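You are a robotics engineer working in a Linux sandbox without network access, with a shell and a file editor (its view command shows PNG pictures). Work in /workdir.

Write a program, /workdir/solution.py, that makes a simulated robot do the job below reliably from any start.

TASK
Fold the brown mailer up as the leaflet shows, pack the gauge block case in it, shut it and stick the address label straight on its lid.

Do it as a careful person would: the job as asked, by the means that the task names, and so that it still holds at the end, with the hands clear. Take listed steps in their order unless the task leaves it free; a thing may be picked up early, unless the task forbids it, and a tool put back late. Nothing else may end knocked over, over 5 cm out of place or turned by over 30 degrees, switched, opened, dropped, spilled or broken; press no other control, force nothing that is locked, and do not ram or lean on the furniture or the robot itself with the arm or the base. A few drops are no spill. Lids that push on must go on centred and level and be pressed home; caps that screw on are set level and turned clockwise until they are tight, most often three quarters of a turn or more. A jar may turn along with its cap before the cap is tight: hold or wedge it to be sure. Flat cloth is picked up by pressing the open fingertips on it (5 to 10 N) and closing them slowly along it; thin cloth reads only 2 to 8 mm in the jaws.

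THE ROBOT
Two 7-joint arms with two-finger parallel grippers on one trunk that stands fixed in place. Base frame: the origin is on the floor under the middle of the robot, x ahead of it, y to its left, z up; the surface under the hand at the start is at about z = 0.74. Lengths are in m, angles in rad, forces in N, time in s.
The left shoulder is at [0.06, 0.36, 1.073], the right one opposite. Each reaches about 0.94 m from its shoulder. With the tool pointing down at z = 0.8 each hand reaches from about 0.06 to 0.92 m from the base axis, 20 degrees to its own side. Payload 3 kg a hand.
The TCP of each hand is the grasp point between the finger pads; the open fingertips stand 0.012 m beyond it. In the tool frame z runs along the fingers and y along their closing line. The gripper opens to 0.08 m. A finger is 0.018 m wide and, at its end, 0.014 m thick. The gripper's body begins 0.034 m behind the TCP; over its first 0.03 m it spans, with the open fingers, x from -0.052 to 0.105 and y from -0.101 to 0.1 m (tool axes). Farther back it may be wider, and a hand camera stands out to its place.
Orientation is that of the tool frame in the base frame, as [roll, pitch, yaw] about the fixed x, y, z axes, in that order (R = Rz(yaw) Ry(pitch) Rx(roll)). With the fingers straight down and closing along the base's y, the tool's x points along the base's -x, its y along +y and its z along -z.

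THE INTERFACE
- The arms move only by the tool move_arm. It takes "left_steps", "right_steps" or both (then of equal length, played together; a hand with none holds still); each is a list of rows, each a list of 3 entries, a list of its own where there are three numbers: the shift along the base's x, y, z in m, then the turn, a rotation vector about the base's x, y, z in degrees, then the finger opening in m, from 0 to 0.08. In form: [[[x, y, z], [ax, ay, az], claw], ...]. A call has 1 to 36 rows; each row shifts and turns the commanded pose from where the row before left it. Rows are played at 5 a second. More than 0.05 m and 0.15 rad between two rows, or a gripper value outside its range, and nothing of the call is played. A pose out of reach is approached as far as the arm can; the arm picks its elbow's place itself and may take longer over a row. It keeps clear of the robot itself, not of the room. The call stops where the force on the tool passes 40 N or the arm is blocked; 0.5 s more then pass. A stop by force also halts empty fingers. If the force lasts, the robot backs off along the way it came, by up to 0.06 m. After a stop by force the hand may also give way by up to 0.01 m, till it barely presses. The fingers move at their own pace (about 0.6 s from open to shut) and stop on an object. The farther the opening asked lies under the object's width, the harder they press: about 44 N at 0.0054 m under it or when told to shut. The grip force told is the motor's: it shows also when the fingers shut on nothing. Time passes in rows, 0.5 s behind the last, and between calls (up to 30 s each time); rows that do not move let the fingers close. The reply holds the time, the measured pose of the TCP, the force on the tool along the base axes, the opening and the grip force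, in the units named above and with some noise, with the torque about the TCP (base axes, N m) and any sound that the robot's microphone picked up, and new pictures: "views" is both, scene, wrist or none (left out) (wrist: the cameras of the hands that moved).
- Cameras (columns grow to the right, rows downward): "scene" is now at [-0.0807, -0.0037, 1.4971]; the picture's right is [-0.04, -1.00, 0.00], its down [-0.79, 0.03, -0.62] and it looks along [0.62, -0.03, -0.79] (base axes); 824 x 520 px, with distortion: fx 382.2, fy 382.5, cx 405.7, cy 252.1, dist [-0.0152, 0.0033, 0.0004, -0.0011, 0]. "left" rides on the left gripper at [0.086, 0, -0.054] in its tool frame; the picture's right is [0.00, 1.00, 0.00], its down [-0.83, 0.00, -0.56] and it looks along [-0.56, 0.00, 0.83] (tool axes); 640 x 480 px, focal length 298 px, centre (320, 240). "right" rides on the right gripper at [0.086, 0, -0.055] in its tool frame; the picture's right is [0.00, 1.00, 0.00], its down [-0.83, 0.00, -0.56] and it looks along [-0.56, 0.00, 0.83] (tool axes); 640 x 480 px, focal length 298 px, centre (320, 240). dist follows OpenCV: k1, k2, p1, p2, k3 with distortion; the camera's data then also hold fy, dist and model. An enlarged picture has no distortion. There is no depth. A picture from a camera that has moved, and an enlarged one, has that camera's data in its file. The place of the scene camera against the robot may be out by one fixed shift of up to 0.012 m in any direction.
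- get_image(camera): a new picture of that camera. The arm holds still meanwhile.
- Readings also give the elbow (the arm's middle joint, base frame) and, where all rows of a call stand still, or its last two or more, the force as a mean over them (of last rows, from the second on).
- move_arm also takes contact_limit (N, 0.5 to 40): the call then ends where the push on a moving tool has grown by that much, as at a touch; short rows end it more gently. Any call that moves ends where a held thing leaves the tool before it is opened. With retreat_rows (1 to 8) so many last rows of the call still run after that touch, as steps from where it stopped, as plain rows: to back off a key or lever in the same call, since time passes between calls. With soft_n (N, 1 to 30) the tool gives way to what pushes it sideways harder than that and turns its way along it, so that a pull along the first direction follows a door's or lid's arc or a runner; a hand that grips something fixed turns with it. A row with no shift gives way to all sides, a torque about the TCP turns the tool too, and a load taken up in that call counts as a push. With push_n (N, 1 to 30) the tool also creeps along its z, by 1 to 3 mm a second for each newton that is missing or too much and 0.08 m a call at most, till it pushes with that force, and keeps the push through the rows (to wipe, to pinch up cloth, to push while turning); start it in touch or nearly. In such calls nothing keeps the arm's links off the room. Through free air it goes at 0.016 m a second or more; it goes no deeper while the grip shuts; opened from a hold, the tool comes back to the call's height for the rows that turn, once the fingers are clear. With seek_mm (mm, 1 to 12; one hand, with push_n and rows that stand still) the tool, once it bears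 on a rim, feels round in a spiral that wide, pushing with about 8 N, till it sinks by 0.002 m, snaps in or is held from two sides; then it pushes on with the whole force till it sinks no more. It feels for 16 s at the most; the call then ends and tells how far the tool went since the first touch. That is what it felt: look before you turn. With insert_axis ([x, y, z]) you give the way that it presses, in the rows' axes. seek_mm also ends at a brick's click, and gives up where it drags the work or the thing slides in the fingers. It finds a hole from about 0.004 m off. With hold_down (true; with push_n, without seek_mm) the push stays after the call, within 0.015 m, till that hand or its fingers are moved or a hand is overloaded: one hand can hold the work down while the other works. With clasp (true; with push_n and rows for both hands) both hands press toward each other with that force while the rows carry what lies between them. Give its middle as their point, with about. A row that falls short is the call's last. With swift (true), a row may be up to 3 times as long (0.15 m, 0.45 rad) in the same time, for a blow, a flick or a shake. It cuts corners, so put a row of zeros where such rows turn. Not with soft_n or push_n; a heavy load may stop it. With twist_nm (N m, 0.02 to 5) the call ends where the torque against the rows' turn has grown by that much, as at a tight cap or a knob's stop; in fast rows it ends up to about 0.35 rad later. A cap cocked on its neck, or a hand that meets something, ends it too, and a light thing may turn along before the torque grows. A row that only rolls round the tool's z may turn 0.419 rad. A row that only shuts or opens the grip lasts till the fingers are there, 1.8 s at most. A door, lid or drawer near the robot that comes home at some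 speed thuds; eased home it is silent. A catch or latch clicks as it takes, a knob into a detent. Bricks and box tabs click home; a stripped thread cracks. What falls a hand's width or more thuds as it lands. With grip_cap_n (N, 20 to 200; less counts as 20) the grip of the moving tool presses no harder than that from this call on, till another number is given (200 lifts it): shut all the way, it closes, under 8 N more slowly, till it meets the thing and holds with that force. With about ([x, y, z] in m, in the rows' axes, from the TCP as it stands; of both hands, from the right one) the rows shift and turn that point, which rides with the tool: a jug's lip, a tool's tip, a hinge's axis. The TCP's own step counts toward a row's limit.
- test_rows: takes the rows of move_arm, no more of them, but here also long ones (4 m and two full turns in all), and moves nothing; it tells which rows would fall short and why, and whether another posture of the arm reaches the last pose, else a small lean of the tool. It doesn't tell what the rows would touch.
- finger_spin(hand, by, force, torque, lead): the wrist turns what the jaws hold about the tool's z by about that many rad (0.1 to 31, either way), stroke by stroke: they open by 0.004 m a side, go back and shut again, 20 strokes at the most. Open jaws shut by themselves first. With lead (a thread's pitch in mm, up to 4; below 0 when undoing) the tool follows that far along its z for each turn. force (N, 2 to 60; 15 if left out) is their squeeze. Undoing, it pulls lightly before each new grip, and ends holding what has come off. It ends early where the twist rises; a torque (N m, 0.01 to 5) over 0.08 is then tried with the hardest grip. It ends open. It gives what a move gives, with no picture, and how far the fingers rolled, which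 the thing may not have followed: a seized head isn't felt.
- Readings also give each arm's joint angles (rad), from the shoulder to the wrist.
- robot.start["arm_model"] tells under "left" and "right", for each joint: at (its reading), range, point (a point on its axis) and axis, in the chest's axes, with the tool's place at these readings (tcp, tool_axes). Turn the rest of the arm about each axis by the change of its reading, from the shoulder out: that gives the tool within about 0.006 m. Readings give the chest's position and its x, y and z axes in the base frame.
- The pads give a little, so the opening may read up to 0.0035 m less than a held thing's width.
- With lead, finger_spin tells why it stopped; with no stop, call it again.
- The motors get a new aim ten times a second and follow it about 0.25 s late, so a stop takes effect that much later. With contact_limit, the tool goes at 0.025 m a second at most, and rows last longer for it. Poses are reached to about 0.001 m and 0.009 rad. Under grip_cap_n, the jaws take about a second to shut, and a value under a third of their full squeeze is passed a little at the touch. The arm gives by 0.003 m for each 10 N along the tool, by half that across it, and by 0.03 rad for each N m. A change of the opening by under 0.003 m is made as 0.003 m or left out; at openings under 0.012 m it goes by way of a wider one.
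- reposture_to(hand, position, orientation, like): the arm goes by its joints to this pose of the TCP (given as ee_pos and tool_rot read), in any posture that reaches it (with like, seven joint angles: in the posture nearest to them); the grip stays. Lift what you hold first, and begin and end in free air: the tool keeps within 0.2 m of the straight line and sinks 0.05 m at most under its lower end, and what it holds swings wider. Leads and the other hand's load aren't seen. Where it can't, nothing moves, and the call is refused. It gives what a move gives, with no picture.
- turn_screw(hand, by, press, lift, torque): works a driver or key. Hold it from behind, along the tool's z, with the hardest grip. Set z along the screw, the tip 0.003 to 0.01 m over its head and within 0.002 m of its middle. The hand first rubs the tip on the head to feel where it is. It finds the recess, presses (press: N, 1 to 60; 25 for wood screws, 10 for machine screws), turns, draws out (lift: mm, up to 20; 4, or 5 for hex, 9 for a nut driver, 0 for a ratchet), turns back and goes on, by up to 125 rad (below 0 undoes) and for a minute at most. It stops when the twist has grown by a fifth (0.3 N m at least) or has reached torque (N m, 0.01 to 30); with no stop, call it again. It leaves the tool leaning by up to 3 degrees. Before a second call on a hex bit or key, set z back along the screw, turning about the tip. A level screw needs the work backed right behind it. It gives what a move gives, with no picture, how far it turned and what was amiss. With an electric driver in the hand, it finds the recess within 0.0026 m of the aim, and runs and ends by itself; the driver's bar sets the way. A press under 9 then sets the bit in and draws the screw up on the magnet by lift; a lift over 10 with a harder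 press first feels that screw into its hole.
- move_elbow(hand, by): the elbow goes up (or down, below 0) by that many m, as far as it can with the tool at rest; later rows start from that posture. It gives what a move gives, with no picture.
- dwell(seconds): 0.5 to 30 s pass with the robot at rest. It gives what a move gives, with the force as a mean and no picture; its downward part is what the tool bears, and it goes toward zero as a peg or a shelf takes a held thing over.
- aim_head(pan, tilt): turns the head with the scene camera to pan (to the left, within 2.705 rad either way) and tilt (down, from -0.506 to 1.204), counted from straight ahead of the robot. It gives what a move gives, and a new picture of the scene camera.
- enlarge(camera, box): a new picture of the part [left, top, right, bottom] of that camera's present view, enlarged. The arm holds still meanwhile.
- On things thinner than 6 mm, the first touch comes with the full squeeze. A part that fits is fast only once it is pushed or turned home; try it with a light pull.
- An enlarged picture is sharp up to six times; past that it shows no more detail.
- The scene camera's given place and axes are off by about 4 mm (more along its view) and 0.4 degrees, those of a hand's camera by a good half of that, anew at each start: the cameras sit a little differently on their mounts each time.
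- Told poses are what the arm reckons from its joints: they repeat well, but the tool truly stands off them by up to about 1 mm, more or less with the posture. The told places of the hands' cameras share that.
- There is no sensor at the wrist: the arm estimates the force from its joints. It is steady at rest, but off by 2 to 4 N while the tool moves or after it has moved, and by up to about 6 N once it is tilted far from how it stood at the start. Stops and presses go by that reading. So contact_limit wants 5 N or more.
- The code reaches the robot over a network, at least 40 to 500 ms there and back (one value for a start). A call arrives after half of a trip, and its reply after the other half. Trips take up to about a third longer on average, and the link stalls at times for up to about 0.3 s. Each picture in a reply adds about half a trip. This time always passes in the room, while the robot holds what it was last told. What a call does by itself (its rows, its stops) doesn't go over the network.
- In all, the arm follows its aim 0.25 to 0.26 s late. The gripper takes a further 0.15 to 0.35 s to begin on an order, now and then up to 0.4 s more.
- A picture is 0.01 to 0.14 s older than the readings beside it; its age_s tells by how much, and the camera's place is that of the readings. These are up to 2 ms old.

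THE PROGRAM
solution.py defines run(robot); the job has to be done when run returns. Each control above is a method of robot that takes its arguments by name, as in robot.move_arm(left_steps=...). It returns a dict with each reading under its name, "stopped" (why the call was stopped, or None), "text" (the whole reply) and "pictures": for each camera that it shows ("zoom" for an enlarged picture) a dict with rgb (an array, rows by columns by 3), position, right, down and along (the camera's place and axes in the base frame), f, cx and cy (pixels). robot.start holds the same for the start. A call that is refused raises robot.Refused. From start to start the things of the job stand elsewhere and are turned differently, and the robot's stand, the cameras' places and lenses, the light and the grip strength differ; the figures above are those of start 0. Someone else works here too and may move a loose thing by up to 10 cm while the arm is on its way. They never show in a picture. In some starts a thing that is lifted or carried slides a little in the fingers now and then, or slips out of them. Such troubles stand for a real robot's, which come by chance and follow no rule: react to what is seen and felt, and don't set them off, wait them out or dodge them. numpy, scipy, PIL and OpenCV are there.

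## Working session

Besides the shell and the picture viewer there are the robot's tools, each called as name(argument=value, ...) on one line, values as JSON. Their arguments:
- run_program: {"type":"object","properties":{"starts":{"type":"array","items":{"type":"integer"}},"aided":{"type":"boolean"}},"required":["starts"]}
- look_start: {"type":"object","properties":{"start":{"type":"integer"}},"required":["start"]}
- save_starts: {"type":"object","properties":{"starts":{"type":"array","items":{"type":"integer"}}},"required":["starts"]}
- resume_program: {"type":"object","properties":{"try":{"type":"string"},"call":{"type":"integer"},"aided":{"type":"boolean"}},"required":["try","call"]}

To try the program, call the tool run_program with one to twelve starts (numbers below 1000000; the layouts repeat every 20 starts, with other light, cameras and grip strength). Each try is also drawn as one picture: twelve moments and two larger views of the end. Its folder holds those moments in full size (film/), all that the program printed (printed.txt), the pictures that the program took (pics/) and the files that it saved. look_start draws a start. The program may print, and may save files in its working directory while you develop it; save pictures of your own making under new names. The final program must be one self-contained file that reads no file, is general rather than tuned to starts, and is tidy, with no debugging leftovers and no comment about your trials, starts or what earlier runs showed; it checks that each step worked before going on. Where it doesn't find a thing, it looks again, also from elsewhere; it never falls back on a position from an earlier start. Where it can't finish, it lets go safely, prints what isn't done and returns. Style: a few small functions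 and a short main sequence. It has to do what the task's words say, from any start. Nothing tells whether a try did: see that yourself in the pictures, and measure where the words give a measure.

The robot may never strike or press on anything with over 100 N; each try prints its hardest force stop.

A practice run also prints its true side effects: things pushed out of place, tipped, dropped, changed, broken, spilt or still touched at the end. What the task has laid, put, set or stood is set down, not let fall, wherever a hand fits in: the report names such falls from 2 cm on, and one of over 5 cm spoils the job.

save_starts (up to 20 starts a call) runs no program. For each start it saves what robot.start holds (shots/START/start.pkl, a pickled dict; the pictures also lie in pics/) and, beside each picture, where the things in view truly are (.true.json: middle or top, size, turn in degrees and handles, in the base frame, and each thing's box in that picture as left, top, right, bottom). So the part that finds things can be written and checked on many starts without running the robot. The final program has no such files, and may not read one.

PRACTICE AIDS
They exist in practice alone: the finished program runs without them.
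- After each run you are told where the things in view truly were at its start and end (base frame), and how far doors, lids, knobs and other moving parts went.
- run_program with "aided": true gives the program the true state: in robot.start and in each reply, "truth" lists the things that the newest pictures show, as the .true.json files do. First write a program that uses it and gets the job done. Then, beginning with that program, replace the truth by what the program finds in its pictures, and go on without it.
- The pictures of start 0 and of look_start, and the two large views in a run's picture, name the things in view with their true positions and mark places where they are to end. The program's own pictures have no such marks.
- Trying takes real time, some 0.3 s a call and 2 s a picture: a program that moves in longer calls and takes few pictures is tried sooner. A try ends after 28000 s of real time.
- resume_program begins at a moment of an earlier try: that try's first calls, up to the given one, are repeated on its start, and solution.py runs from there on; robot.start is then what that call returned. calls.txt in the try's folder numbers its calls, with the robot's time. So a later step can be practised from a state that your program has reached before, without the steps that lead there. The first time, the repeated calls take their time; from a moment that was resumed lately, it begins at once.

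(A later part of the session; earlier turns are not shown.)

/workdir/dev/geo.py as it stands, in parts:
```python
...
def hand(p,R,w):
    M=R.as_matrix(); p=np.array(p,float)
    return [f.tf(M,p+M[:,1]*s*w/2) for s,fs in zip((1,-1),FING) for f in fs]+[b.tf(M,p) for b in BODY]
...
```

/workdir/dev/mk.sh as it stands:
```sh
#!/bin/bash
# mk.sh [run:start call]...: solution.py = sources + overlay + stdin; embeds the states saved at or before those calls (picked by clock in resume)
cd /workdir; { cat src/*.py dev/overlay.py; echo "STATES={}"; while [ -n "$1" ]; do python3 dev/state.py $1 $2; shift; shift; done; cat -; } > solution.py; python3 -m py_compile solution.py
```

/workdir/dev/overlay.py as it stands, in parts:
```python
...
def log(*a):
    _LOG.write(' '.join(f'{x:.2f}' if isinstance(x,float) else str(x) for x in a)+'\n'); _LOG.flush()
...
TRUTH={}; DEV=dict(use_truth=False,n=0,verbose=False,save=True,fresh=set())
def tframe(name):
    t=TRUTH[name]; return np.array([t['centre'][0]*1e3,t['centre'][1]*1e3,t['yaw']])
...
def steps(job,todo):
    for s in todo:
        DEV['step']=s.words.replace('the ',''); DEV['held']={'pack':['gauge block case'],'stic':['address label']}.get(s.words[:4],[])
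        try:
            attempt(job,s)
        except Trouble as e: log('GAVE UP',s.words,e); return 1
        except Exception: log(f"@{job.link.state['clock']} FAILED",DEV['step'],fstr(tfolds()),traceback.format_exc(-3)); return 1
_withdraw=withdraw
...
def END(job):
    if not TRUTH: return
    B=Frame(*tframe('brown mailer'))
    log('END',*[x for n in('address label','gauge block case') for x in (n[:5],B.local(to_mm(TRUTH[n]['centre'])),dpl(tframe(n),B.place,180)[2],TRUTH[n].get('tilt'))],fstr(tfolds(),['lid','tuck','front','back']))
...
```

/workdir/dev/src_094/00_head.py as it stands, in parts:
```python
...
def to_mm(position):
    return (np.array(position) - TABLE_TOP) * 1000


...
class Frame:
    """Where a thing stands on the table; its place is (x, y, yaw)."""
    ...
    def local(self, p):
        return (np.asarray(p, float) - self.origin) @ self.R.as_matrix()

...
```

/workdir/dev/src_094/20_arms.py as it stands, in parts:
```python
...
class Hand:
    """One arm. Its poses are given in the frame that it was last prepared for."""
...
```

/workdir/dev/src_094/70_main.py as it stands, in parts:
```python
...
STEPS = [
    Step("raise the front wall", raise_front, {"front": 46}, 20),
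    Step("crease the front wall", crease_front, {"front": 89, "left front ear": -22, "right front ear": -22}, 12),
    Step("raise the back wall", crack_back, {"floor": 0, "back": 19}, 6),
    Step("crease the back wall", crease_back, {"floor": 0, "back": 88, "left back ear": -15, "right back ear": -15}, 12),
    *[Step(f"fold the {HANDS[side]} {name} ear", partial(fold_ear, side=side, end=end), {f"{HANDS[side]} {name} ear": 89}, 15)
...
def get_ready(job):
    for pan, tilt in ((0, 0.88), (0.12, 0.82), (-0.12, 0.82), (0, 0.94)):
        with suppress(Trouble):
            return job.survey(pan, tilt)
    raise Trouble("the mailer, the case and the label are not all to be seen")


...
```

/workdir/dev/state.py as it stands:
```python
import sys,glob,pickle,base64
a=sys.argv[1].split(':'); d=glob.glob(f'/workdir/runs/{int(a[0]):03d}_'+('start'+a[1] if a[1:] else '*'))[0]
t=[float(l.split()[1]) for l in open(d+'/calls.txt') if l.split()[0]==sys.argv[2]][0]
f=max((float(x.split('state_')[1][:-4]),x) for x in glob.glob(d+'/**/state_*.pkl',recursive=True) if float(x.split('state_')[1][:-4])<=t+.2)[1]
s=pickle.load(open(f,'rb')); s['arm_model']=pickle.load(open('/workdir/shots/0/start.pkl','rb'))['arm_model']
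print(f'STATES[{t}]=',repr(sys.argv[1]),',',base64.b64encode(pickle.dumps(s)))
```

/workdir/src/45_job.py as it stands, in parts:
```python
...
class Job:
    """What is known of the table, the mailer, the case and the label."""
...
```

```bash
cd /workdir; for s in 118 113 100 102 106 110 101 103 109 112; do echo "== $s"; grep -h "label\|END" runs/091_start$s/log.txt | grep -v "MOVED" | cut -c1-150 | grep -v "^located\|press label\|stick label" | awk '!s[$0]++' | head -5; done; ls runs/091_start118 | tr '\n' ' '
```

```text
== 118
    label left [-1.8 -2.3 44.3] -88.00 272 52 w 0.30
   label on lid (array([19.3, 19.8]), np.float64(1.0))
END addre [19.8 21.3 51. ] 1.00 3 gauge [ 3.3  8.9 15. ] -7.00 0 L=91 TF=88 FW=89 BW=91
   label on lid (array([19. , 19.8]), np.float64(1.1))
END addre [20.8 22.3 51. ] 1.00 3 gauge [ 4.3  8.9 15. ] -7.00 0 L=92 TF=88 FW=89 BW=91
== 113
    label left [ 3.5  2.  40.7] -71.00 -71 52 w 0.40
   label on lid (array([21.2,  3.5]), np.float64(-0.2))
END addre [22.2  2.9 50. ] 0.00 3 gauge [-2.8  7.3 15. ] -6.00 0 L=91 TF=88 FW=89 BW=91
   label on lid (array([21.3,  3.4]), np.float64(-0.3))
END addre [22.2  2.9 50. ] 0.00 3 gauge [-1.8  7.  15. ] -6.00 0 L=92 TF=88 FW=89 BW=91
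== 100
    label left [-0.5 -1.8 38. ] -77.00 -76 52 w 0.30
   label on lid (array([19.8, -0.4]), np.float64(-0.3))
END addre [19.6  0.3 50. ] 0.00 3 gauge [-1.2  7.5 15. ] -7.00 0 L=91 TF=88 FW=89 BW=91
   label on lid (array([19.7, -0.4]), np.float64(-0.4))
END addre [19.4 -0.7 50. ] 0.00 3 gauge [-0.5  6.3 15. ] -7.00 0 L=92 TF=88 FW=89 BW=91
== 102
    label left [-3.1 -2.3 42.3] -91.00 -91 52 w 0.40
   label on lid (array([22.3,  2.3]), np.float64(0.4))
END addre [23.   2.4 50. ] 1.00 3 gauge [-4.2 10.9 15. ] -6.00 0 L=91 TF=88 FW=89 BW=91
   label on lid (array([22.9,  2.3]), np.float64(0.5))
END addre [23.   2.4 50. ] 1.00 3 gauge [-4.2 10.9 15. ] -6.00 0 L=92 TF=88 FW=89 BW=91
== 106
    label left [ 1.4  1.6 43.3] -66.00 -66 51 w 0.30
   label on lid (array([19.7,  2.8]), np.float64(-0.2))
END addre [19.6  2.2 51. ] 0.00 0 gauge [-5.5 12.3 15. ] -5.00 0 L=91 TF=88 FW=89 BW=91
   label on lid (array([19.7,  0.1]), np.float64(-0.4))
END addre [20.5  1.8 50. ] 0.00 0 gauge [-4.6 11.9 15. ] -5.00 0 L=92 TF=88 FW=89 BW=91
== 110
    label left [-1.3 -2.6 41.3] -77.00 -77 52 w 0.30
   label on lid (array([19.3, -1.3]), np.float64(-0.2))
END addre [19.1  2.8 50. ] 0.00 3 gauge [-0.7 10.4 15. ] -3.00 0 L=92 TF=88 FW=89 BW=91
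   label on lid (array([19.5, -1.2]), np.float64(-0.1))
END addre [20.1  2.5 50. ] 0.00 3 gauge [ 1.3 10.  15. ] -3.00 0 L=92 TF=88 FW=89 BW=91
== 101
    label left [-2.5 -1.3 43.5] -71.00 -71 52 w 0.30
   label on lid (array([19.8,  2.4]), np.float64(0.0))
END addre [21.2  3.6 50. ] 1.00 3 gauge [-3.2  9.5 15. ] -3.00 0 L=91 TF=88 FW=89 BW=91
   label on lid (array([19.7, -1. ]), np.float64(0.0))
END addre [20.9  2.7 50. ] 1.00 3 gauge [-3.5  8.5 15. ] -3.00 0 L=92 TF=88 FW=89 BW=91
== 103
    label left [-3.9 -2.  42.1] -72.00 -72 52 w 0.40
   label on lid (array([22., -1.]), np.float64(0.2))
END addre [22.4  1.5 50. ] 0.00 3 gauge [-4.4  9.7 15. ] -6.00 0 L=91 TF=88 FW=89 BW=91
   label on lid (array([22.7,  2.4]), np.float64(0.1))
END addre [22.7  2.5 50. ] 0.00 3 gauge [-3.4  9.4 15. ] -6.00 0 L=92 TF=88 FW=89 BW=91
== 109
    label left [-1.5 -2.5 42.2] -80.00 -80 52 w 0.30
   label on lid (array([20.5,  1.9]), np.float64(-0.1))
END addre [21.6  3.  50. ] 0.00 3 gauge [-0.2 13.2 15. ] -2.00 0 L=91 TF=88 FW=89 BW=91
   label on lid (array([20.4,  1.8]), np.float64(-0.1))
END addre [21.5  2.  50. ] 0.00 3 gauge [ 0.7 12.  15. ] -2.00 0 L=92 TF=88 FW=89 BW=91
== 112
    label left [-3.1 -2.1 43.7] -89.00 -89 52 w 0.40
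   label on lid (array([20.5, -2.5]), np.float64(0.1))
END addre [21.  1. 50.] 0.00 3 gauge [-3.  9. 15.] -5.00 0 L=92 TF=88 FW=89 BW=91
   label on lid (array([20.3, -2.4]), np.float64(-0.1))
END addre [22.  1. 50.] 0.00 3 gauge [-1.  8. 15.] -5.00 0 L=92 TF=88 FW=89 BW=91
calls.txt film film.png log.txt look01.pkl look02.pkl look03.pkl look04.pkl look05.pkl look06.pkl look07.pkl look08.pkl look09.pkl look10.pkl look11.pkl look12.pkl look13.pkl look14.pkl look15.pkl look16.pkl look17.pkl look18.pkl look19.pkl look20.pkl look21.pkl look22.pkl look23.pkl look24.pkl look25.pkl look26.pkl look27.pkl look28.pkl look29.pkl look30.pkl look31.pkl look32.pkl look33.pkl look34.pkl look35.pkl look36.pkl look37.pkl look38.pkl look39.pkl look40.pkl look41.pkl look42.pkl look43.pkl look44.pkl look45.pkl look46.pkl look47.pkl look48.pkl look49.pkl look50.pkl look51.pkl look52.pkl look53.pkl look54.pkl look55.pkl look56.pkl look57.pkl look58.pkl look59.pkl look60.pkl look61.pkl look62.pkl look63.pkl look64.pkl look65.pkl look66.pkl look67.pkl look68.pkl look69.pkl look70.pkl look71.pkl look72.pkl look73.pkl look74.pkl look75.pkl look76.pkl look77.pkl look78.pkl look79.pkl look80.pkl look81.pkl look82.pkl look83.pkl look84.pkl look85.pkl look86.pkl look87.pkl pics printed.txt solution.py state_1038.3.pkl state_1074.1.pkl state_1170.2.pkl state_1205.5.pkl state_122.0.pkl state_1279.0.pkl state_1326.7.pkl state_1374.0.pkl state_1446.9.pkl state_1497.2.pkl state_1502.8.pkl state_1543.5.pkl state_1607.0.pkl state_1669.6.pkl state_1711.3.pkl state_1754.0.pkl state_1797.8.pkl state_1840.3.pkl state_1883.5.pkl state_191.5.pkl state_251.9.pkl state_324.2.pkl state_394.3.pkl state_462.0.pkl state_505.5.pkl state_551.9.pkl state_607.2.pkl state_641.4.pkl state_697.8.pkl state_732.3.pkl state_778.6.pkl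 state_818.9.pkl state_851.0.pkl state_903.8.pkl state_941.4.pkl state_986.9.pkl 
```

```bash
cd /workdir; grep -n "^@17[5-9]\|^@18" runs/091_start118/log.txt | cut -c1-200 | tail; cat >> dev/overlay.py <<'E'
_lay=lay_label
def lay_label(job,hand,side):
    _go=Hand.go; rec=[]
    def go(self,*a,**k):
        _go(self,*a,**k)
        if TRUTH and self is hand and hand.aim.p[2]<150:
            B=Frame(*tframe('brown mailer')); rec.append(f"{B.local(to_mm(TRUTH['address label']['centre']))[1:].round()} b{job.box.local(B.origin)[1]:.0f}")
    Hand.go=go
    try: _lay(job,hand,side)
    finally: Hand.go=_go; log('   lay',*rec)
E
dev/mk.sh <<'E'
def run(robot):
    job=Job(robot); get_ready(job); steps(job,STEPS); _withdraw(job); END(job)
E
```

```text
54:@1754.0 press label down: L=92 err [-1.3  0.5 -0.2] 0.69 F 12
59:@1797.8 press label down: L=92 err [-1.2 -0.2 -0.2] 0.67 F 10
64:@1840.3 press label down: L=92 err [-1.2 -0.2 -0.3] 0.68 F 11
69:@1883.5 press label down: L=92 err [-1.9 -0.9 -0.2] 0.67 F 9
```

run_program(starts=[131,134,138,135,136,139,124,125,127,128,137,120], aided=true)

```text
start 131: the program ran to its end; ended at 1607 s after 842 calls; force stops 0; side effects: none; picture: runs/095_start131/film.png
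truly, at the start (base frame, m): brown mailer middle [0.491, -0.011, 0.741], turned 74.0 degrees; gauge block case middle [0.521, -0.216, 0.752], turned 39.0 degrees; brown mailer inside top [0.487, -0.01, 0.743], turned 74.0 degrees; address label middle [0.581, 0.273, 0.815], turned -62.0 degrees; triangle plug gauge middle [0.536, -0.357, 0.786], turned -90.0 degrees; brown mailer left front ear middle [0.533, -0.136, 0.741], turned to -0.0 degrees (shut 90.0, open 0.0); small round plug gauge middle [0.48, -0.357, 0.786], turned -90.0 degrees; large round plug gauge middle [0.592, -0.357, 0.786], turned -90.0 degrees; label feeder middle [0.619, 0.294, 0.777], turned -62.0 degrees; brown mailer left wall top middle [0.451, -0.146, 0.741], turned to 0.0 degrees (shut 90.0, open 0.0); brown mailer left inner wall middle [0.443, -0.172, 0.741], turned to 0.0 degrees (shut 90.0, open 0.0); brown mailer left outer wall middle [0.459, -0.12, 0.741], turned to -0.0 degrees (shut 90.0, open 0.0); square plug gauge middle [0.424, -0.357, 0.786], turned -90.0 degrees; brown mailer front wall middle [0.564, -0.033, 0.741], turned to 0.0 degrees (shut 90.0, open 0.0); gauge holder middle [0.508, -0.357, 0.748], turned -90.0 degrees; brown mailer right inner wall middle [0.538, 0.15, 0.741], turned to 0.0 degrees (shut 90.0, open 0.0)
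truly, at the end (base frame, m): brown mailer middle [0.439, 0.048, 0.741], turned -77.0 degrees; address label middle [0.441, 0.028, 0.79], turned -77.0 degrees; square plug gauge middle [0.424, -0.357, 0.786], turned -90.0 degrees; small round plug gauge middle [0.48, -0.357, 0.786], turned -90.0 degrees; valve block middle [0.498, -0.512, 0.753], turned -90.0 degrees; triangle plug gauge middle [0.536, -0.357, 0.786], turned -90.0 degrees; gauge holder middle [0.508, -0.357, 0.748], turned -90.0 degrees; large round plug gauge middle [0.592, -0.357, 0.786], turned -90.0 degrees; label feeder middle [0.619, 0.294, 0.777], turned -62.0 degrees; brown mailer left wall top middle [0.42, 0.131, 0.791], turned to 87.6 degrees (shut 90.0, open 0.0); brown mailer left outer wall middle [0.419, 0.134, 0.766], turned to 89.4 degrees (shut 90.0, open 0.0); brown mailer left inner wall middle [0.421, 0.127, 0.767], turned to 91.6 degrees (shut 90.0, open 0.0); brown mailer left lid wing middle [0.422, 0.122, 0.771], turned to 92.8 degrees (shut 90.0, open 0.0)
truly, parts that move: brown mailer left front ear turns from 90 (shut) to 0 (open) degrees: -0 at the start, -33.6 to 152.7 on the way, 89.4 at the end; brown mailer left wall top turns from 90 (shut) to 0 (open) degrees: 0 at the start, -0.6 to 89.5 on the way, 87.6 at the end; brown mailer left inner wall turns from 90 (shut) to 0 (open) degrees: 0 at the start, 0 to 131 on the way, 91.6 at the end; brown mailer left outer wall turns from 90 (shut) to 0 (open) degrees: -0 at the start, -0.1 to 90.6 on the way, 89.4 at the end; brown mailer front wall turns from 90 (shut) to 0 (open) degrees: 0 at the start, 0 to 148.1 on the way, 89.3 at the end; brown mailer right inner wall turns from 90 (shut) to 0 (open) degrees: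 0 at the start, 0 to 131.3 on the way, 93.4 at the end; brown mailer left back ear turns from 90 (shut) to 0 (open) degrees: 0 at the start, -29.3 to 150.9 on the way, 89.4 at the end; brown mailer back wall turns from 90 (shut) to 0 (open) degrees: -0 at the start, -0 to 148.7 on the way, 91.2 at the end

start 134: the program ran to its end; ended at 1253 s after 733 calls; force stops 0; side effects: none; picture: runs/095_start134/film.png
truly, at the start (base frame, m): brown mailer middle [0.388, -0.163, 0.741], turned -94.0 degrees; gauge block case middle [0.67, -0.329, 0.752], turned 71.0 degrees; brown mailer inside top [0.392, -0.163, 0.743], turned -94.0 degrees; address label middle [0.556, 0.138, 0.815], turned -88.0 degrees; square plug gauge middle [0.424, -0.507, 0.786], turned -90.0 degrees; brown mailer right inner wall middle [0.376, -0.331, 0.741], turned to 0.0 degrees (shut 90.0, open 0.0); brown mailer right wall top middle [0.378, -0.303, 0.741], turned to 0.0 degrees (shut 90.0, open 0.0); small round plug gauge middle [0.48, -0.507, 0.786], turned -90.0 degrees; brown mailer right outer wall middle [0.38, -0.275, 0.741], turned to 0.0 degrees (shut 90.0, open 0.0); brown mailer right back ear middle [0.456, -0.276, 0.741], turned to 0.0 degrees (shut 90.0, open 0.0); brown mailer right front ear middle [0.305, -0.264, 0.741], turned to -0.0 degrees (shut 90.0, open 0.0); triangle plug gauge middle [0.536, -0.507, 0.786], turned -90.0 degrees; brown mailer right lid wing middle [0.534, -0.268, 0.741], turned to 0.0 degrees (shut 90.0, open 0.0); gauge holder middle [0.508, -0.507, 0.748], turned -90.0 degrees; large round plug gauge middle [0.592, -0.507, 0.786], turned -90.0 degrees; brown mailer back wall middle [0.465, -0.168, 0.741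], turned to -0.0 degrees (shut 90.0, open 0.0)
truly, at the end (base frame, m): brown mailer middle [0.518, -0.07, 0.741], turned -80.0 degrees; address label middle [0.52, -0.091, 0.79], turned -80.0 degrees; square plug gauge middle [0.424, -0.507, 0.786], turned -90.0 degrees; small round plug gauge middle [0.48, -0.507, 0.786], turned -90.0 degrees; triangle plug gauge middle [0.536, -0.507, 0.786], turned -90.0 degrees; gauge holder middle [0.508, -0.507, 0.748], turned -90.0 degrees; large round plug gauge middle [0.592, -0.507, 0.786], turned -90.0 degrees; valve block middle [0.498, -0.662, 0.753], turned -90.0 degrees; brown mailer right wall top middle [0.533, -0.154, 0.791], turned to 82.0 degrees (shut 90.0, open 0.0); brown mailer right front ear middle [0.503, -0.159, 0.765], turned to 89.4 degrees (shut 90.0, open 0.0); brown mailer right outer wall middle [0.534, -0.157, 0.766], turned to 89.5 degrees (shut 90.0, open 0.0); brown mailer right inner wall middle [0.532, -0.15, 0.767], turned to 97.1 degrees (shut 90.0, open 0.0); brown mailer right lid wing middle [0.532, -0.146, 0.77], turned to 90.1 degrees (shut 90.0, open 0.0)
truly, parts that move: brown mailer right inner wall turns from 90 (shut) to 0 (open) degrees: 0 at the start, 0 to 102.9 on the way, 97.1 at the end; brown mailer right wall top turns from 90 (shut) to 0 (open) degrees: 0 at the start, 0 to 98.3 on the way, 82 at the end; brown mailer right outer wall turns from 90 (shut) to 0 (open) degrees: 0 at the start, -0.1 to 90.4 on the way, 89.5 at the end; brown mailer right back ear turns from 90 (shut) to 0 (open) degrees: 0 at the start, -30 to 151.1 on the way, 89.4 at the end; brown mailer right front ear turns from 90 (shut) to 0 (open) degrees: -0 at the start, -33 to 154.5 on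 the way, 89.4 at the end; brown mailer right lid wing turns from 90 (shut) to 0 (open) degrees: 0 at the start, 0 to 153.6 on the way, 90.1 at the end; brown mailer back wall turns from 90 (shut) to 0 (open) degrees: -0 at the start, -0 to 148.9 on the way, 91.2 at the end; brown mailer front wall turns from 90 (shut) to 0 (open) degrees: -0 at the start, -0 to 147.9 on the way, 89.4 at the end

start 138: the program ran to its end; ended at 1726 s after 886 calls; force stops 2, the hardest at 40 N; side effects: none; picture: runs/095_start138/film.png
truly, at the start (base frame, m): brown mailer middle [0.489, 0.065, 0.741], turned 126.0 degrees; gauge block case middle [0.59, -0.266, 0.752], turned -172.0 degrees; brown mailer inside top [0.486, 0.062, 0.743], turned 126.0 degrees; address label middle [0.541, 0.257, 0.815], turned -79.0 degrees; label feeder middle [0.583, 0.265, 0.777], turned -79.0 degrees; large round plug gauge middle [0.642, -0.357, 0.786], turned -90.0 degrees; triangle plug gauge middle [0.586, -0.357, 0.786], turned -90.0 degrees; brown mailer right front ear middle [0.488, 0.196, 0.741], turned to -0.0 degrees (shut 90.0, open 0.0); small round plug gauge middle [0.53, -0.357, 0.786], turned -90.0 degrees; brown mailer front wall middle [0.552, 0.11, 0.741], turned to 0.0 degrees (shut 90.0, open 0.0); gauge holder middle [0.558, -0.357, 0.748], turned -90.0 degrees; brown mailer right wall top middle [0.407, 0.179, 0.741], turned to 0.0 degrees (shut 90.0, open 0.0); square plug gauge middle [0.474, -0.357, 0.786], turned -90.0 degrees; brown mailer right inner wall middle [0.391, 0.201, 0.741], turned to 0.0 degrees (shut 90.0, open 0.0); brown mailer right outer wall middle [0.423, 0.156, 0.741], turned to 0.0 degrees (shut 90.0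, open 0.0); brown mailer left inner wall middle [0.588, -0.071, 0.741], turned to 0.0 degrees (shut 90.0, open 0.0)
truly, at the end (base frame, m): brown mailer middle [0.493, 0.03, 0.741], turned -90.0 degrees; address label middle [0.49, 0.008, 0.79], turned -90.0 degrees; square plug gauge middle [0.474, -0.357, 0.786], turned -90.0 degrees; small round plug gauge middle [0.53, -0.357, 0.786], turned -90.0 degrees; valve block middle [0.548, -0.512, 0.753], turned -90.0 degrees; triangle plug gauge middle [0.586, -0.357, 0.786], turned -90.0 degrees; gauge holder middle [0.558, -0.357, 0.748], turned -90.0 degrees; large round plug gauge middle [0.642, -0.357, 0.786], turned -90.0 degrees; label feeder middle [0.583, 0.265, 0.777], turned -79.0 degrees
truly, parts that move: brown mailer right front ear turns from 90 (shut) to 0 (open) degrees: -0 at the start, -40 to 151.3 on the way, 89.4 at the end; brown mailer front wall turns from 90 (shut) to 0 (open) degrees: 0 at the start, 0 to 149.5 on the way, 89.3 at the end; brown mailer right wall top turns from 90 (shut) to 0 (open) degrees: 0 at the start, 0 to 95.3 on the way, 88 at the end; brown mailer right inner wall turns from 90 (shut) to 0 (open) degrees: 0 at the start, 0 to 108.2 on the way, 91.2 at the end; brown mailer right outer wall turns from 90 (shut) to 0 (open) degrees: 0 at the start, -1.5 to 90.5 on the way, 89.4 at the end; brown mailer left inner wall turns from 90 (shut) to 0 (open) degrees: 0 at the start, 0 to 130.8 on the way, 97.7 at the end; brown mailer left wall top turns from 90 (shut) to 0 (open) degrees: 0 at the start, -0.7 to 82 on the way, 81.4 at the end; brown mailer left outer wall turns from 90 (shut) to 0 (open) degrees: -0 at the start, -0 to 90.6 on the way, 89.5 at the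 end

start 135: the program ran to its end; ended at 1542 s after 776 calls; force stops 0; side effects: none; picture: runs/095_start135/film.png
truly, at the start (base frame, m): brown mailer middle [0.492, 0.034, 0.741], turned -128.0 degrees; gauge block case middle [0.609, -0.285, 0.752], turned -30.0 degrees; brown mailer inside top [0.495, 0.032, 0.743], turned -128.0 degrees; address label middle [0.659, 0.164, 0.815], turned -76.0 degrees; brown mailer left front ear middle [0.499, 0.166, 0.741], turned to -0.0 degrees (shut 90.0, open 0.0); brown mailer left outer wall middle [0.562, 0.123, 0.741], turned to -0.0 degrees (shut 90.0, open 0.0); brown mailer left wall top middle [0.579, 0.145, 0.741], turned to 0.0 degrees (shut 90.0, open 0.0); brown mailer left inner wall middle [0.596, 0.166, 0.741], turned to 0.0 degrees (shut 90.0, open 0.0); brown mailer front wall middle [0.431, 0.082, 0.741], turned to 0.0 degrees (shut 90.0, open 0.0); brown mailer right lid wing middle [0.554, -0.135, 0.741], turned to 0.0 degrees (shut 90.0, open 0.0); label feeder middle [0.701, 0.174, 0.777], turned -76.0 degrees; brown mailer left back ear middle [0.618, 0.072, 0.741], turned to 0.0 degrees (shut 90.0, open 0.0); small round plug gauge middle [0.53, -0.407, 0.786], turned -90.0 degrees; triangle plug gauge middle [0.586, -0.407, 0.786], turned -90.0 degrees; brown mailer right back ear middle [0.485, -0.097, 0.741], turned to 0.0 degrees (shut 90.0, open 0.0); brown mailer back wall middle [0.552, -0.013, 0.741], turned to -0.0 degrees (shut 90.0, open 0.0)
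truly, at the end (base frame, m): brown mailer middle [0.465, -0.006, 0.741], turned -87.0 degrees; address label middle [0.461, -0.026, 0.79], turned -87.0 degrees; square plug gauge middle [0.474, -0.407, 0.786], turned -90.0 degrees; small round plug gauge middle [0.53, -0.407, 0.786], turned -90.0 degrees; triangle plug gauge middle [0.586, -0.407, 0.786], turned -90.0 degrees; valve block middle [0.548, -0.562, 0.753], turned -90.0 degrees; gauge holder middle [0.558, -0.407, 0.748], turned -90.0 degrees; large round plug gauge middle [0.642, -0.407, 0.786], turned -90.0 degrees
truly, parts that move: brown mailer left front ear turns from 90 (shut) to 0 (open) degrees: -0 at the start, -52.7 to 151.4 on the way, 89.5 at the end; brown mailer left outer wall turns from 90 (shut) to 0 (open) degrees: -0 at the start, -0 to 90.5 on the way, 89.6 at the end; brown mailer left wall top turns from 90 (shut) to 0 (open) degrees: 0 at the start, -0.6 to 81.6 on the way, 78 at the end; brown mailer left inner wall turns from 90 (shut) to 0 (open) degrees: 0 at the start, 0 to 132.5 on the way, 101 at the end; brown mailer front wall turns from 90 (shut) to 0 (open) degrees: 0 at the start, 0 to 152.9 on the way, 89.4 at the end; brown mailer right lid wing turns from 90 (shut) to 0 (open) degrees: 0 at the start, 0 to 153.3 on the way, 90.2 at the end; brown mailer left back ear turns from 90 (shut) to 0 (open) degrees: 0 at the start, -27.9 to 151.4 on the way, 89.4 at the end; brown mailer right back ear turns from 90 (shut) to 0 (open) degrees: 0 at the start, -27.9 to 151.2 on the way, 89.4 at the end

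start 136: the program ran to its end; ended at 1364 s after 807 calls; force stops 0; side effects: none; picture: runs/095_start136/film.png
truly, at the start (base frame, m): brown mailer middle [0.436, 0.104, 0.741], turned -100.0 degrees; gauge block case middle [0.6, -0.144, 0.752], turned 31.0 degrees; brown mailer inside top [0.439, 0.103, 0.743], turned -100.0 degrees; address label middle [0.577, 0.335, 0.815], turned -95.0 degrees; label feeder middle [0.62, 0.331, 0.777], turned -95.0 degrees; large round plug gauge middle [0.592, -0.307, 0.786], turned -90.0 degrees; triangle plug gauge middle [0.536, -0.307, 0.786], turned -90.0 degrees; small round plug gauge middle [0.48, -0.307, 0.786], turned -90.0 degrees; brown mailer left inner wall middle [0.466, 0.269, 0.741], turned to 0.0 degrees (shut 90.0, open 0.0); brown mailer right lid wing middle [0.569, -0.017, 0.741], turned to 0.0 degrees (shut 90.0, open 0.0); brown mailer left wall top middle [0.461, 0.242, 0.741], turned to 0.0 degrees (shut 90.0, open 0.0); gauge holder middle [0.508, -0.307, 0.748], turned -90.0 degrees; brown mailer left outer wall middle [0.456, 0.215, 0.741], turned to -0.0 degrees (shut 90.0, open 0.0); brown mailer left back ear middle [0.53, 0.196, 0.741], turned to 0.0 degrees (shut 90.0, open 0.0); brown mailer right back ear middle [0.49, -0.016, 0.741], turned to 0.0 degrees (shut 90.0, open 0.0); square plug gauge middle [0.424, -0.307, 0.786], turned -90.0 degrees
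truly, at the end (base frame, m): brown mailer middle [0.459, 0.061, 0.741], turned -78.0 degrees; address label middle [0.46, 0.041, 0.79], turned -78.0 degrees; valve block middle [0.498, -0.462, 0.753], turned -90.0 degrees; square plug gauge middle [0.424, -0.307, 0.786], turned -90.0 degrees; small round plug gauge middle [0.48, -0.307, 0.786], turned -90.0 degrees; triangle plug gauge middle [0.536, -0.307, 0.786], turned -90.0 degrees; gauge holder middle [0.508, -0.307, 0.748], turned -90.0 degrees; large round plug gauge middle [0.592, -0.307, 0.786], turned -90.0 degrees; label feeder middle [0.62, 0.331, 0.777], turned -95.0 degrees; brown mailer left wall top middle [0.441, 0.144, 0.791], turned to 85.5 degrees (shut 90.0, open 0.0); brown mailer left outer wall middle [0.44, 0.147, 0.766], turned to 89.4 degrees (shut 90.0, open 0.0); brown mailer left inner wall middle [0.442, 0.14, 0.767], turned to 93.6 degrees (shut 90.0, open 0.0); brown mailer left front ear middle [0.412, 0.137, 0.765], turned to 89.4 degrees (shut 90.0, open 0.0); brown mailer left lid wing middle [0.443, 0.135, 0.771], turned to 94.1 degrees (shut 90.0, open 0.0)
truly, parts that move: brown mailer left inner wall turns from 90 (shut) to 0 (open) degrees: 0 at the start, 0 to 128.6 on the way, 93.6 at the end; brown mailer right lid wing turns from 90 (shut) to 0 (open) degrees: 0 at the start, 0 to 151.4 on the way, 88.9 at the end; brown mailer left wall top turns from 90 (shut) to 0 (open) degrees: 0 at the start, -0.7 to 87.3 on the way, 85.5 at the end; brown mailer left outer wall turns from 90 (shut) to 0 (open) degrees: -0 at the start, -0.1 to 90.5 on the way, 89.4 at the end; brown mailer left back ear turns from 90 (shut) to 0 (open) degrees: 0 at the start, -26.8 to 151.2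 on the way, 89.4 at the end; brown mailer right back ear turns from 90 (shut) to 0 (open) degrees: 0 at the start, -26.9 to 150 on the way, 89.4 at the end; brown mailer tuck flap turns from 90 (shut) to 0 (open) degrees: -0 at the start, -0 to 114.9 on the way, 87.9 at the end; brown mailer lid turns from 90 (shut) to 0 (open) degrees: -0 at the start, -1.7 to 91.5 on the way, 91.5 at the end

start 139: the program ran to its end; ended at 1413 s after 802 calls; force stops 1, the hardest at 40 N; side effects: none; picture: runs/095_start139/film.png
truly, at the start (base frame, m): brown mailer middle [0.547, 0.027, 0.741], turned -100.0 degrees; gauge block case middle [0.643, -0.216, 0.752], turned -71.0 degrees; brown mailer inside top [0.551, 0.026, 0.743], turned -100.0 degrees; address label middle [0.662, 0.229, 0.815], turned -68.0 degrees; label feeder middle [0.702, 0.245, 0.777], turned -68.0 degrees; brown mailer left inner wall middle [0.577, 0.193, 0.741], turned to 0.0 degrees (shut 90.0, open 0.0); brown mailer left wall top middle [0.572, 0.166, 0.741], turned to 0.0 degrees (shut 90.0, open 0.0); brown mailer left outer wall middle [0.567, 0.138, 0.741], turned to -0.0 degrees (shut 90.0, open 0.0); brown mailer left back ear middle [0.641, 0.12, 0.741], turned to 0.0 degrees (shut 90.0, open 0.0); brown mailer left front ear middle [0.492, 0.146, 0.741], turned to -0.0 degrees (shut 90.0, open 0.0); brown mailer right inner wall middle [0.517, -0.138, 0.741], turned to 0.0 degrees (shut 90.0, open 0.0); brown mailer right wall top middle [0.522, -0.112, 0.741], turned to 0.0 degrees (shut 90.0, open 0.0); brown mailer right outer wall middle [0.527, -0.084, 0.741], turned to -0.0 degrees (shut 90.0, open 0.0); brown mailer left lid wing middle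 [0.715, 0.093, 0.741], turned to 0.0 degrees (shut 90.0, open 0.0); brown mailer right front ear middle [0.453, -0.065, 0.741], turned to -0.0 degrees (shut 90.0, open 0.0); brown mailer right back ear middle [0.602, -0.092, 0.741], turned to 0.0 degrees (shut 90.0, open 0.0)
truly, at the end (base frame, m): brown mailer middle [0.497, 0.029, 0.741], turned -73.0 degrees; address label middle [0.5, 0.008, 0.79], turned -73.0 degrees; square plug gauge middle [0.524, -0.357, 0.786], turned -90.0 degrees; small round plug gauge middle [0.58, -0.357, 0.786], turned -90.0 degrees; valve block middle [0.598, -0.512, 0.753], turned -90.0 degrees; triangle plug gauge middle [0.636, -0.357, 0.786], turned -90.0 degrees; gauge holder middle [0.608, -0.357, 0.748], turned -90.0 degrees; large round plug gauge middle [0.692, -0.357, 0.786], turned -90.0 degrees
truly, parts that move: brown mailer left inner wall turns from 90 (shut) to 0 (open) degrees: 0 at the start, 0 to 132.7 on the way, 98.9 at the end; brown mailer left wall top turns from 90 (shut) to 0 (open) degrees: 0 at the start, -0.7 to 82.2 on the way, 80.1 at the end; brown mailer left outer wall turns from 90 (shut) to 0 (open) degrees: -0 at the start, -0.1 to 90.6 on the way, 89.5 at the end; brown mailer left back ear turns from 90 (shut) to 0 (open) degrees: 0 at the start, -27.8 to 150 on the way, 89.5 at the end; brown mailer left front ear turns from 90 (shut) to 0 (open) degrees: -0 at the start, -40.2 to 154.3 on the way, 89.4 at the end; brown mailer right inner wall turns from 90 (shut) to 0 (open) degrees: 0 at the start, 0 to 137 on the way, 98.8 at the end; brown mailer right wall top turns from 90 (shut) to 0 (open) degrees: 0 at the start, 0 to 80.7 on the way, 80.2 at the end; brown mailer right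 outer wall turns from 90 (shut) to 0 (open) degrees: -0 at the start, -0.1 to 90.6 on the way, 89.5 at the end

start 124: the program ran to its end; ended at 1298 s after 716 calls; force stops 0; side effects: none; picture: runs/095_start124/film.png
truly, at the start (base frame, m): brown mailer middle [0.485, -0.147, 0.741], turned -93.0 degrees; gauge block case middle [0.61, -0.373, 0.752], turned 55.0 degrees; brown mailer inside top [0.489, -0.147, 0.743], turned -93.0 degrees; address label middle [0.649, 0.134, 0.815], turned -103.0 degrees; label feeder middle [0.691, 0.124, 0.777], turned -103.0 degrees; brown mailer left inner wall middle [0.493, 0.021, 0.741], turned to 0.0 degrees (shut 90.0, open 0.0); brown mailer left wall top middle [0.491, -0.006, 0.741], turned to 0.0 degrees (shut 90.0, open 0.0); brown mailer left back ear middle [0.565, -0.043, 0.741], turned to 0.0 degrees (shut 90.0, open 0.0); small round plug gauge middle [0.53, -0.507, 0.786], turned -90.0 degrees; square plug gauge middle [0.474, -0.507, 0.786], turned -90.0 degrees; brown mailer right inner wall middle [0.476, -0.315, 0.741], turned to 0.0 degrees (shut 90.0, open 0.0); brown mailer right wall top middle [0.478, -0.288, 0.741], turned to 0.0 degrees (shut 90.0, open 0.0); brown mailer left outer wall middle [0.49, -0.034, 0.741], turned to -0.0 degrees (shut 90.0, open 0.0); brown mailer right outer wall middle [0.479, -0.26, 0.741], turned to -0.0 degrees (shut 90.0, open 0.0); triangle plug gauge middle [0.586, -0.507, 0.786], turned -90.0 degrees; brown mailer left lid wing middle [0.643, -0.06, 0.741], turned to 0.0 degrees (shut 90.0, open 0.0)
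truly, at the end (base frame, m): brown mailer middle [0.498, -0.075, 0.741], turned -71.0 degrees; address label middle [0.506, -0.095, 0.79], turned -70.0 degrees; square plug gauge middle [0.474, -0.507, 0.786], turned -90.0 degrees; small round plug gauge middle [0.53, -0.507, 0.786], turned -90.0 degrees; triangle plug gauge middle [0.586, -0.507, 0.786], turned -90.0 degrees; gauge holder middle [0.558, -0.507, 0.748], turned -90.0 degrees; large round plug gauge middle [0.642, -0.507, 0.786], turned -90.0 degrees; valve block middle [0.548, -0.662, 0.753], turned -90.0 degrees; brown mailer right wall top middle [0.526, -0.156, 0.791], turned to 86.8 degrees (shut 90.0, open 0.0); brown mailer right front ear middle [0.498, -0.165, 0.765], turned to 89.4 degrees (shut 90.0, open 0.0); brown mailer right outer wall middle [0.527, -0.159, 0.766], turned to 89.4 degrees (shut 90.0, open 0.0); brown mailer right inner wall middle [0.525, -0.152, 0.767], turned to 92.3 degrees (shut 90.0, open 0.0); brown mailer right lid wing middle [0.524, -0.147, 0.77], turned to 91.2 degrees (shut 90.0, open 0.0)
truly, parts that move: brown mailer left inner wall turns from 90 (shut) to 0 (open) degrees: 0 at the start, 0 to 118.8 on the way, 97.7 at the end; brown mailer left wall top turns from 90 (shut) to 0 (open) degrees: 0 at the start, -0.7 to 84.6 on the way, 81.3 at the end; brown mailer left back ear turns from 90 (shut) to 0 (open) degrees: 0 at the start, -27.3 to 149.4 on the way, 89.4 at the end; brown mailer right inner wall turns from 90 (shut) to 0 (open) degrees: 0 at the start, 0 to 139.9 on the way, 92.3 at the end; brown mailer right wall top turns from 90 (shut) to 0 (open) degrees: 0 at the start, 0 to 88.6 on the way, 86.8 at the end; brown mailer left outer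 wall turns from 90 (shut) to 0 (open) degrees: -0 at the start, -0.1 to 91.1 on the way, 89.5 at the end; brown mailer right outer wall turns from 90 (shut) to 0 (open) degrees: -0 at the start, -0.1 to 90.6 on the way, 89.4 at the end; brown mailer left lid wing turns from 90 (shut) to 0 (open) degrees: 0 at the start, 0 to 157.6 on the way, 92.6 at the end

start 125: the program ran to its end; ended at 1489 s after 755 calls; force stops 0; side effects: none; picture: runs/095_start125/film.png
truly, at the start (base frame, m): brown mailer middle [0.49, -0.062, 0.741], turned -137.0 degrees; gauge block case middle [0.575, -0.328, 0.752], turned 11.0 degrees; brown mailer inside top [0.493, -0.065, 0.743], turned -137.0 degrees; address label middle [0.639, 0.133, 0.815], turned -96.0 degrees; label feeder middle [0.681, 0.129, 0.777], turned -96.0 degrees; brown mailer left inner wall middle [0.614, 0.052, 0.741], turned to 0.0 degrees (shut 90.0, open 0.0); brown mailer left wall top middle [0.594, 0.033, 0.741], turned to 0.0 degrees (shut 90.0, open 0.0); brown mailer left outer wall middle [0.573, 0.014, 0.741], turned to -0.0 degrees (shut 90.0, open 0.0); brown mailer left front ear middle [0.518, 0.067, 0.741], turned to -0.0 degrees (shut 90.0, open 0.0); brown mailer left back ear middle [0.62, -0.045, 0.741], turned to 0.0 degrees (shut 90.0, open 0.0); triangle plug gauge middle [0.586, -0.507, 0.786], turned -90.0 degrees; large round plug gauge middle [0.642, -0.507, 0.786], turned -90.0 degrees; brown mailer tuck flap middle [0.641, -0.227, 0.741], turned to -0.0 degrees (shut 90.0, open 0.0); small round plug gauge middle [0.53, -0.507, 0.786], turned -90.0 degrees; brown mailer right lid wing middle [0.524, -0.239, 0.741], turned to 0.0 degrees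 (shut 90.0, open 0.0); brown mailer lid middle [0.593, -0.174, 0.741], turned to -0.0 degrees (shut 90.0, open 0.0)
truly, at the end (base frame, m): brown mailer middle [0.478, -0.071, 0.741], turned -90.0 degrees; address label middle [0.474, -0.091, 0.79], turned -91.0 degrees; square plug gauge middle [0.474, -0.507, 0.786], turned -90.0 degrees; small round plug gauge middle [0.53, -0.507, 0.786], turned -90.0 degrees; triangle plug gauge middle [0.586, -0.507, 0.786], turned -90.0 degrees; gauge holder middle [0.558, -0.507, 0.748], turned -90.0 degrees; large round plug gauge middle [0.642, -0.507, 0.786], turned -90.0 degrees; valve block middle [0.548, -0.662, 0.753], turned -90.0 degrees; brown mailer right wall top middle [0.478, -0.156, 0.791], turned to 85.7 degrees (shut 90.0, open 0.0); brown mailer right front ear middle [0.448, -0.156, 0.765], turned to 89.4 degrees (shut 90.0, open 0.0); brown mailer right outer wall middle [0.478, -0.159, 0.766], turned to 89.4 degrees (shut 90.0, open 0.0); brown mailer right inner wall middle [0.478, -0.152, 0.767], turned to 93.4 degrees (shut 90.0, open 0.0); brown mailer right lid wing middle [0.478, -0.147, 0.77], turned to 91.2 degrees (shut 90.0, open 0.0)
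truly, parts that move: brown mailer left inner wall turns from 90 (shut) to 0 (open) degrees: 0 at the start, 0 to 130.8 on the way, 93.9 at the end; brown mailer left wall top turns from 90 (shut) to 0 (open) degrees: 0 at the start, -0.6 to 87.2 on the way, 85.2 at the end; brown mailer left outer wall turns from 90 (shut) to 0 (open) degrees: -0 at the start, -0 to 90.5 on the way, 89.4 at the end; brown mailer left front ear turns from 90 (shut) to 0 (open) degrees: -0 at the start, -27.9 to 153 on the way, 89.4 at the end; brown mailer left back ear turns from 90 (shut) to 0 (open) degrees: 0 at the start, -28.5 to 149.1 on the way, 89.4 at the end; brown mailer tuck flap turns from 90 (shut) to 0 (open) degrees: -0 at the start, -0 to 109.8 on the way, 87.9 at the end; brown mailer right lid wing turns from 90 (shut) to 0 (open) degrees: 0 at the start, 0 to 154.8 on the way, 91.2 at the end; brown mailer lid turns from 90 (shut) to 0 (open) degrees: -0 at the start, -1.7 to 91.5 on the way, 91.5 at the end

start 127: the program ran to its end; ended at 1357 s after 713 calls; force stops 0; side effects: none; picture: runs/095_start127/film.png
truly, at the start (base frame, m): brown mailer middle [0.562, -0.181, 0.741], turned -77.0 degrees; gauge block case middle [0.733, -0.317, 0.752], turned 11.0 degrees; brown mailer inside top [0.566, -0.18, 0.743], turned -77.0 degrees; address label middle [0.686, 0.148, 0.815], turned -104.0 degrees; square plug gauge middle [0.524, -0.507, 0.786], turned -90.0 degrees; small round plug gauge middle [0.58, -0.507, 0.786], turned -90.0 degrees; brown mailer right front ear middle [0.512, -0.302, 0.741], turned to -0.0 degrees (shut 90.0, open 0.0); brown mailer right inner wall middle [0.599, -0.345, 0.741], turned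 to 0.0 degrees (shut 90.0, open 0.0); brown mailer right wall top middle [0.593, -0.318, 0.741], turned to 0.0 degrees (shut 90.0, open 0.0); brown mailer right outer wall middle [0.587, -0.291, 0.741], turned to -0.0 degrees (shut 90.0, open 0.0); triangle plug gauge middle [0.636, -0.507, 0.786], turned -90.0 degrees; brown mailer front wall middle [0.487, -0.198, 0.741], turned to 0.0 degrees (shut 90.0, open 0.0); gauge holder middle [0.608, -0.507, 0.748], turned -90.0 degrees; brown mailer right back ear middle [0.659, -0.269, 0.741], turned to 0.0 degrees (shut 90.0, open 0.0); large round plug gauge middle [0.692, -0.507, 0.786], turned -90.0 degrees; brown mailer back wall middle [0.637, -0.164, 0.741], turned to -0.0 degrees (shut 90.0, open 0.0)
truly, at the end (base frame, m): brown mailer middle [0.481, -0.006, 0.741], turned -74.0 degrees; address label middle [0.5, -0.022, 0.79], turned -75.0 degrees; square plug gauge middle [0.524, -0.507, 0.786], turned -90.0 degrees; small round plug gauge middle [0.58, -0.507, 0.786], turned -90.0 degrees; triangle plug gauge middle [0.636, -0.507, 0.786], turned -90.0 degrees; gauge holder middle [0.608, -0.507, 0.748], turned -90.0 degrees; large round plug gauge middle [0.692, -0.507, 0.786], turned -90.0 degrees; valve block middle [0.598, -0.662, 0.753], turned -90.0 degrees
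truly, parts that move: brown mailer right front ear turns from 90 (shut) to 0 (open) degrees: -0 at the start, -37.9 to 153.9 on the way, 89.4 at the end; brown mailer right inner wall turns from 90 (shut) to 0 (open) degrees: 0 at the start, 0 to 105.3 on the way, 98.5 at the end; brown mailer right wall top turns from 90 (shut) to 0 (open) degrees: 0 at the start, 0 to 92.8 on the way, 80.6 at the end; brown mailer right outer wall turns from 90 (shut) to 0 (open) degrees: -0 at the start, -0.1 to 90.5 on the way, 89.5 at the end; brown mailer front wall turns from 90 (shut) to 0 (open) degrees: 0 at the start, 0 to 149.1 on the way, 89.4 at the end; brown mailer right back ear turns from 90 (shut) to 0 (open) degrees: 0 at the start, -25.1 to 150.4 on the way, 89.5 at the end; brown mailer back wall turns from 90 (shut) to 0 (open) degrees: -0 at the start, -0 to 146.9 on the way, 91.2 at the end; brown mailer left outer wall turns from 90 (shut) to 0 (open) degrees: -0 at the start, -0 to 90.6 on the way, 89.5 at the end

start 128: the program ran to its end; ended at 1344 s after 790 calls; force stops 0; side effects: none; picture: runs/095_start128/film.png
truly, at the start (base frame, m): brown mailer middle [0.374, -0.068, 0.741], turned -80.0 degrees; gauge block case middle [0.532, -0.291, 0.752], turned -147.0 degrees; brown mailer inside top [0.378, -0.068, 0.743], turned -80.0 degrees; address label middle [0.497, 0.179, 0.815], turned -92.0 degrees; triangle plug gauge middle [0.486, -0.457, 0.786], turned -90.0 degrees; small round plug gauge middle [0.43, -0.457, 0.786], turned -90.0 degrees; large round plug gauge middle [0.542, -0.457, 0.786], turned -90.0 degrees; brown mailer right inner wall middle [0.402, -0.234, 0.741], turned to 0.0 degrees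 (shut 90.0, open 0.0); square plug gauge middle [0.374, -0.457, 0.786], turned -90.0 degrees; brown mailer right wall top middle [0.397, -0.207, 0.741], turned to 0.0 degrees (shut 90.0, open 0.0); brown mailer right back ear middle [0.466, -0.162, 0.741], turned to 0.0 degrees (shut 90.0, open 0.0); brown mailer right outer wall middle [0.393, -0.18, 0.741], turned to -0.0 degrees (shut 90.0, open 0.0); gauge holder middle [0.458, -0.457, 0.748], turned -90.0 degrees; label feeder middle [0.54, 0.178, 0.777], turned -92.0 degrees; brown mailer right lid wing middle [0.541, -0.136, 0.741], turned to 0.0 degrees (shut 90.0, open 0.0); brown mailer right front ear middle [0.317, -0.187, 0.741], turned to -0.0 degrees (shut 90.0, open 0.0)
truly, at the end (base frame, m): brown mailer middle [0.468, -0.057, 0.741], turned -71.0 degrees; address label middle [0.473, -0.077, 0.79], turned -71.0 degrees; small round plug gauge middle [0.43, -0.457, 0.786], turned -90.0 degrees; square plug gauge middle [0.374, -0.457, 0.786], turned -90.0 degrees; triangle plug gauge middle [0.486, -0.457, 0.786], turned -90.0 degrees; large round plug gauge middle [0.542, -0.457, 0.786], turned -90.0 degrees; gauge holder middle [0.458, -0.457, 0.748], turned -90.0 degrees; valve block middle [0.448, -0.612, 0.753], turned -90.0 degrees; label feeder middle [0.54, 0.178, 0.777], turned -92.0 degrees; brown mailer right wall top middle [0.495, -0.138, 0.791], turned to 83.1 degrees (shut 90.0, open 0.0); brown mailer right front ear middle [0.466, -0.148, 0.765], turned to 89.4 degrees (shut 90.0, open 0.0); brown mailer right outer wall middle [0.496, -0.141, 0.766], turned to 89.5 degrees (shut 90.0, open 0.0)
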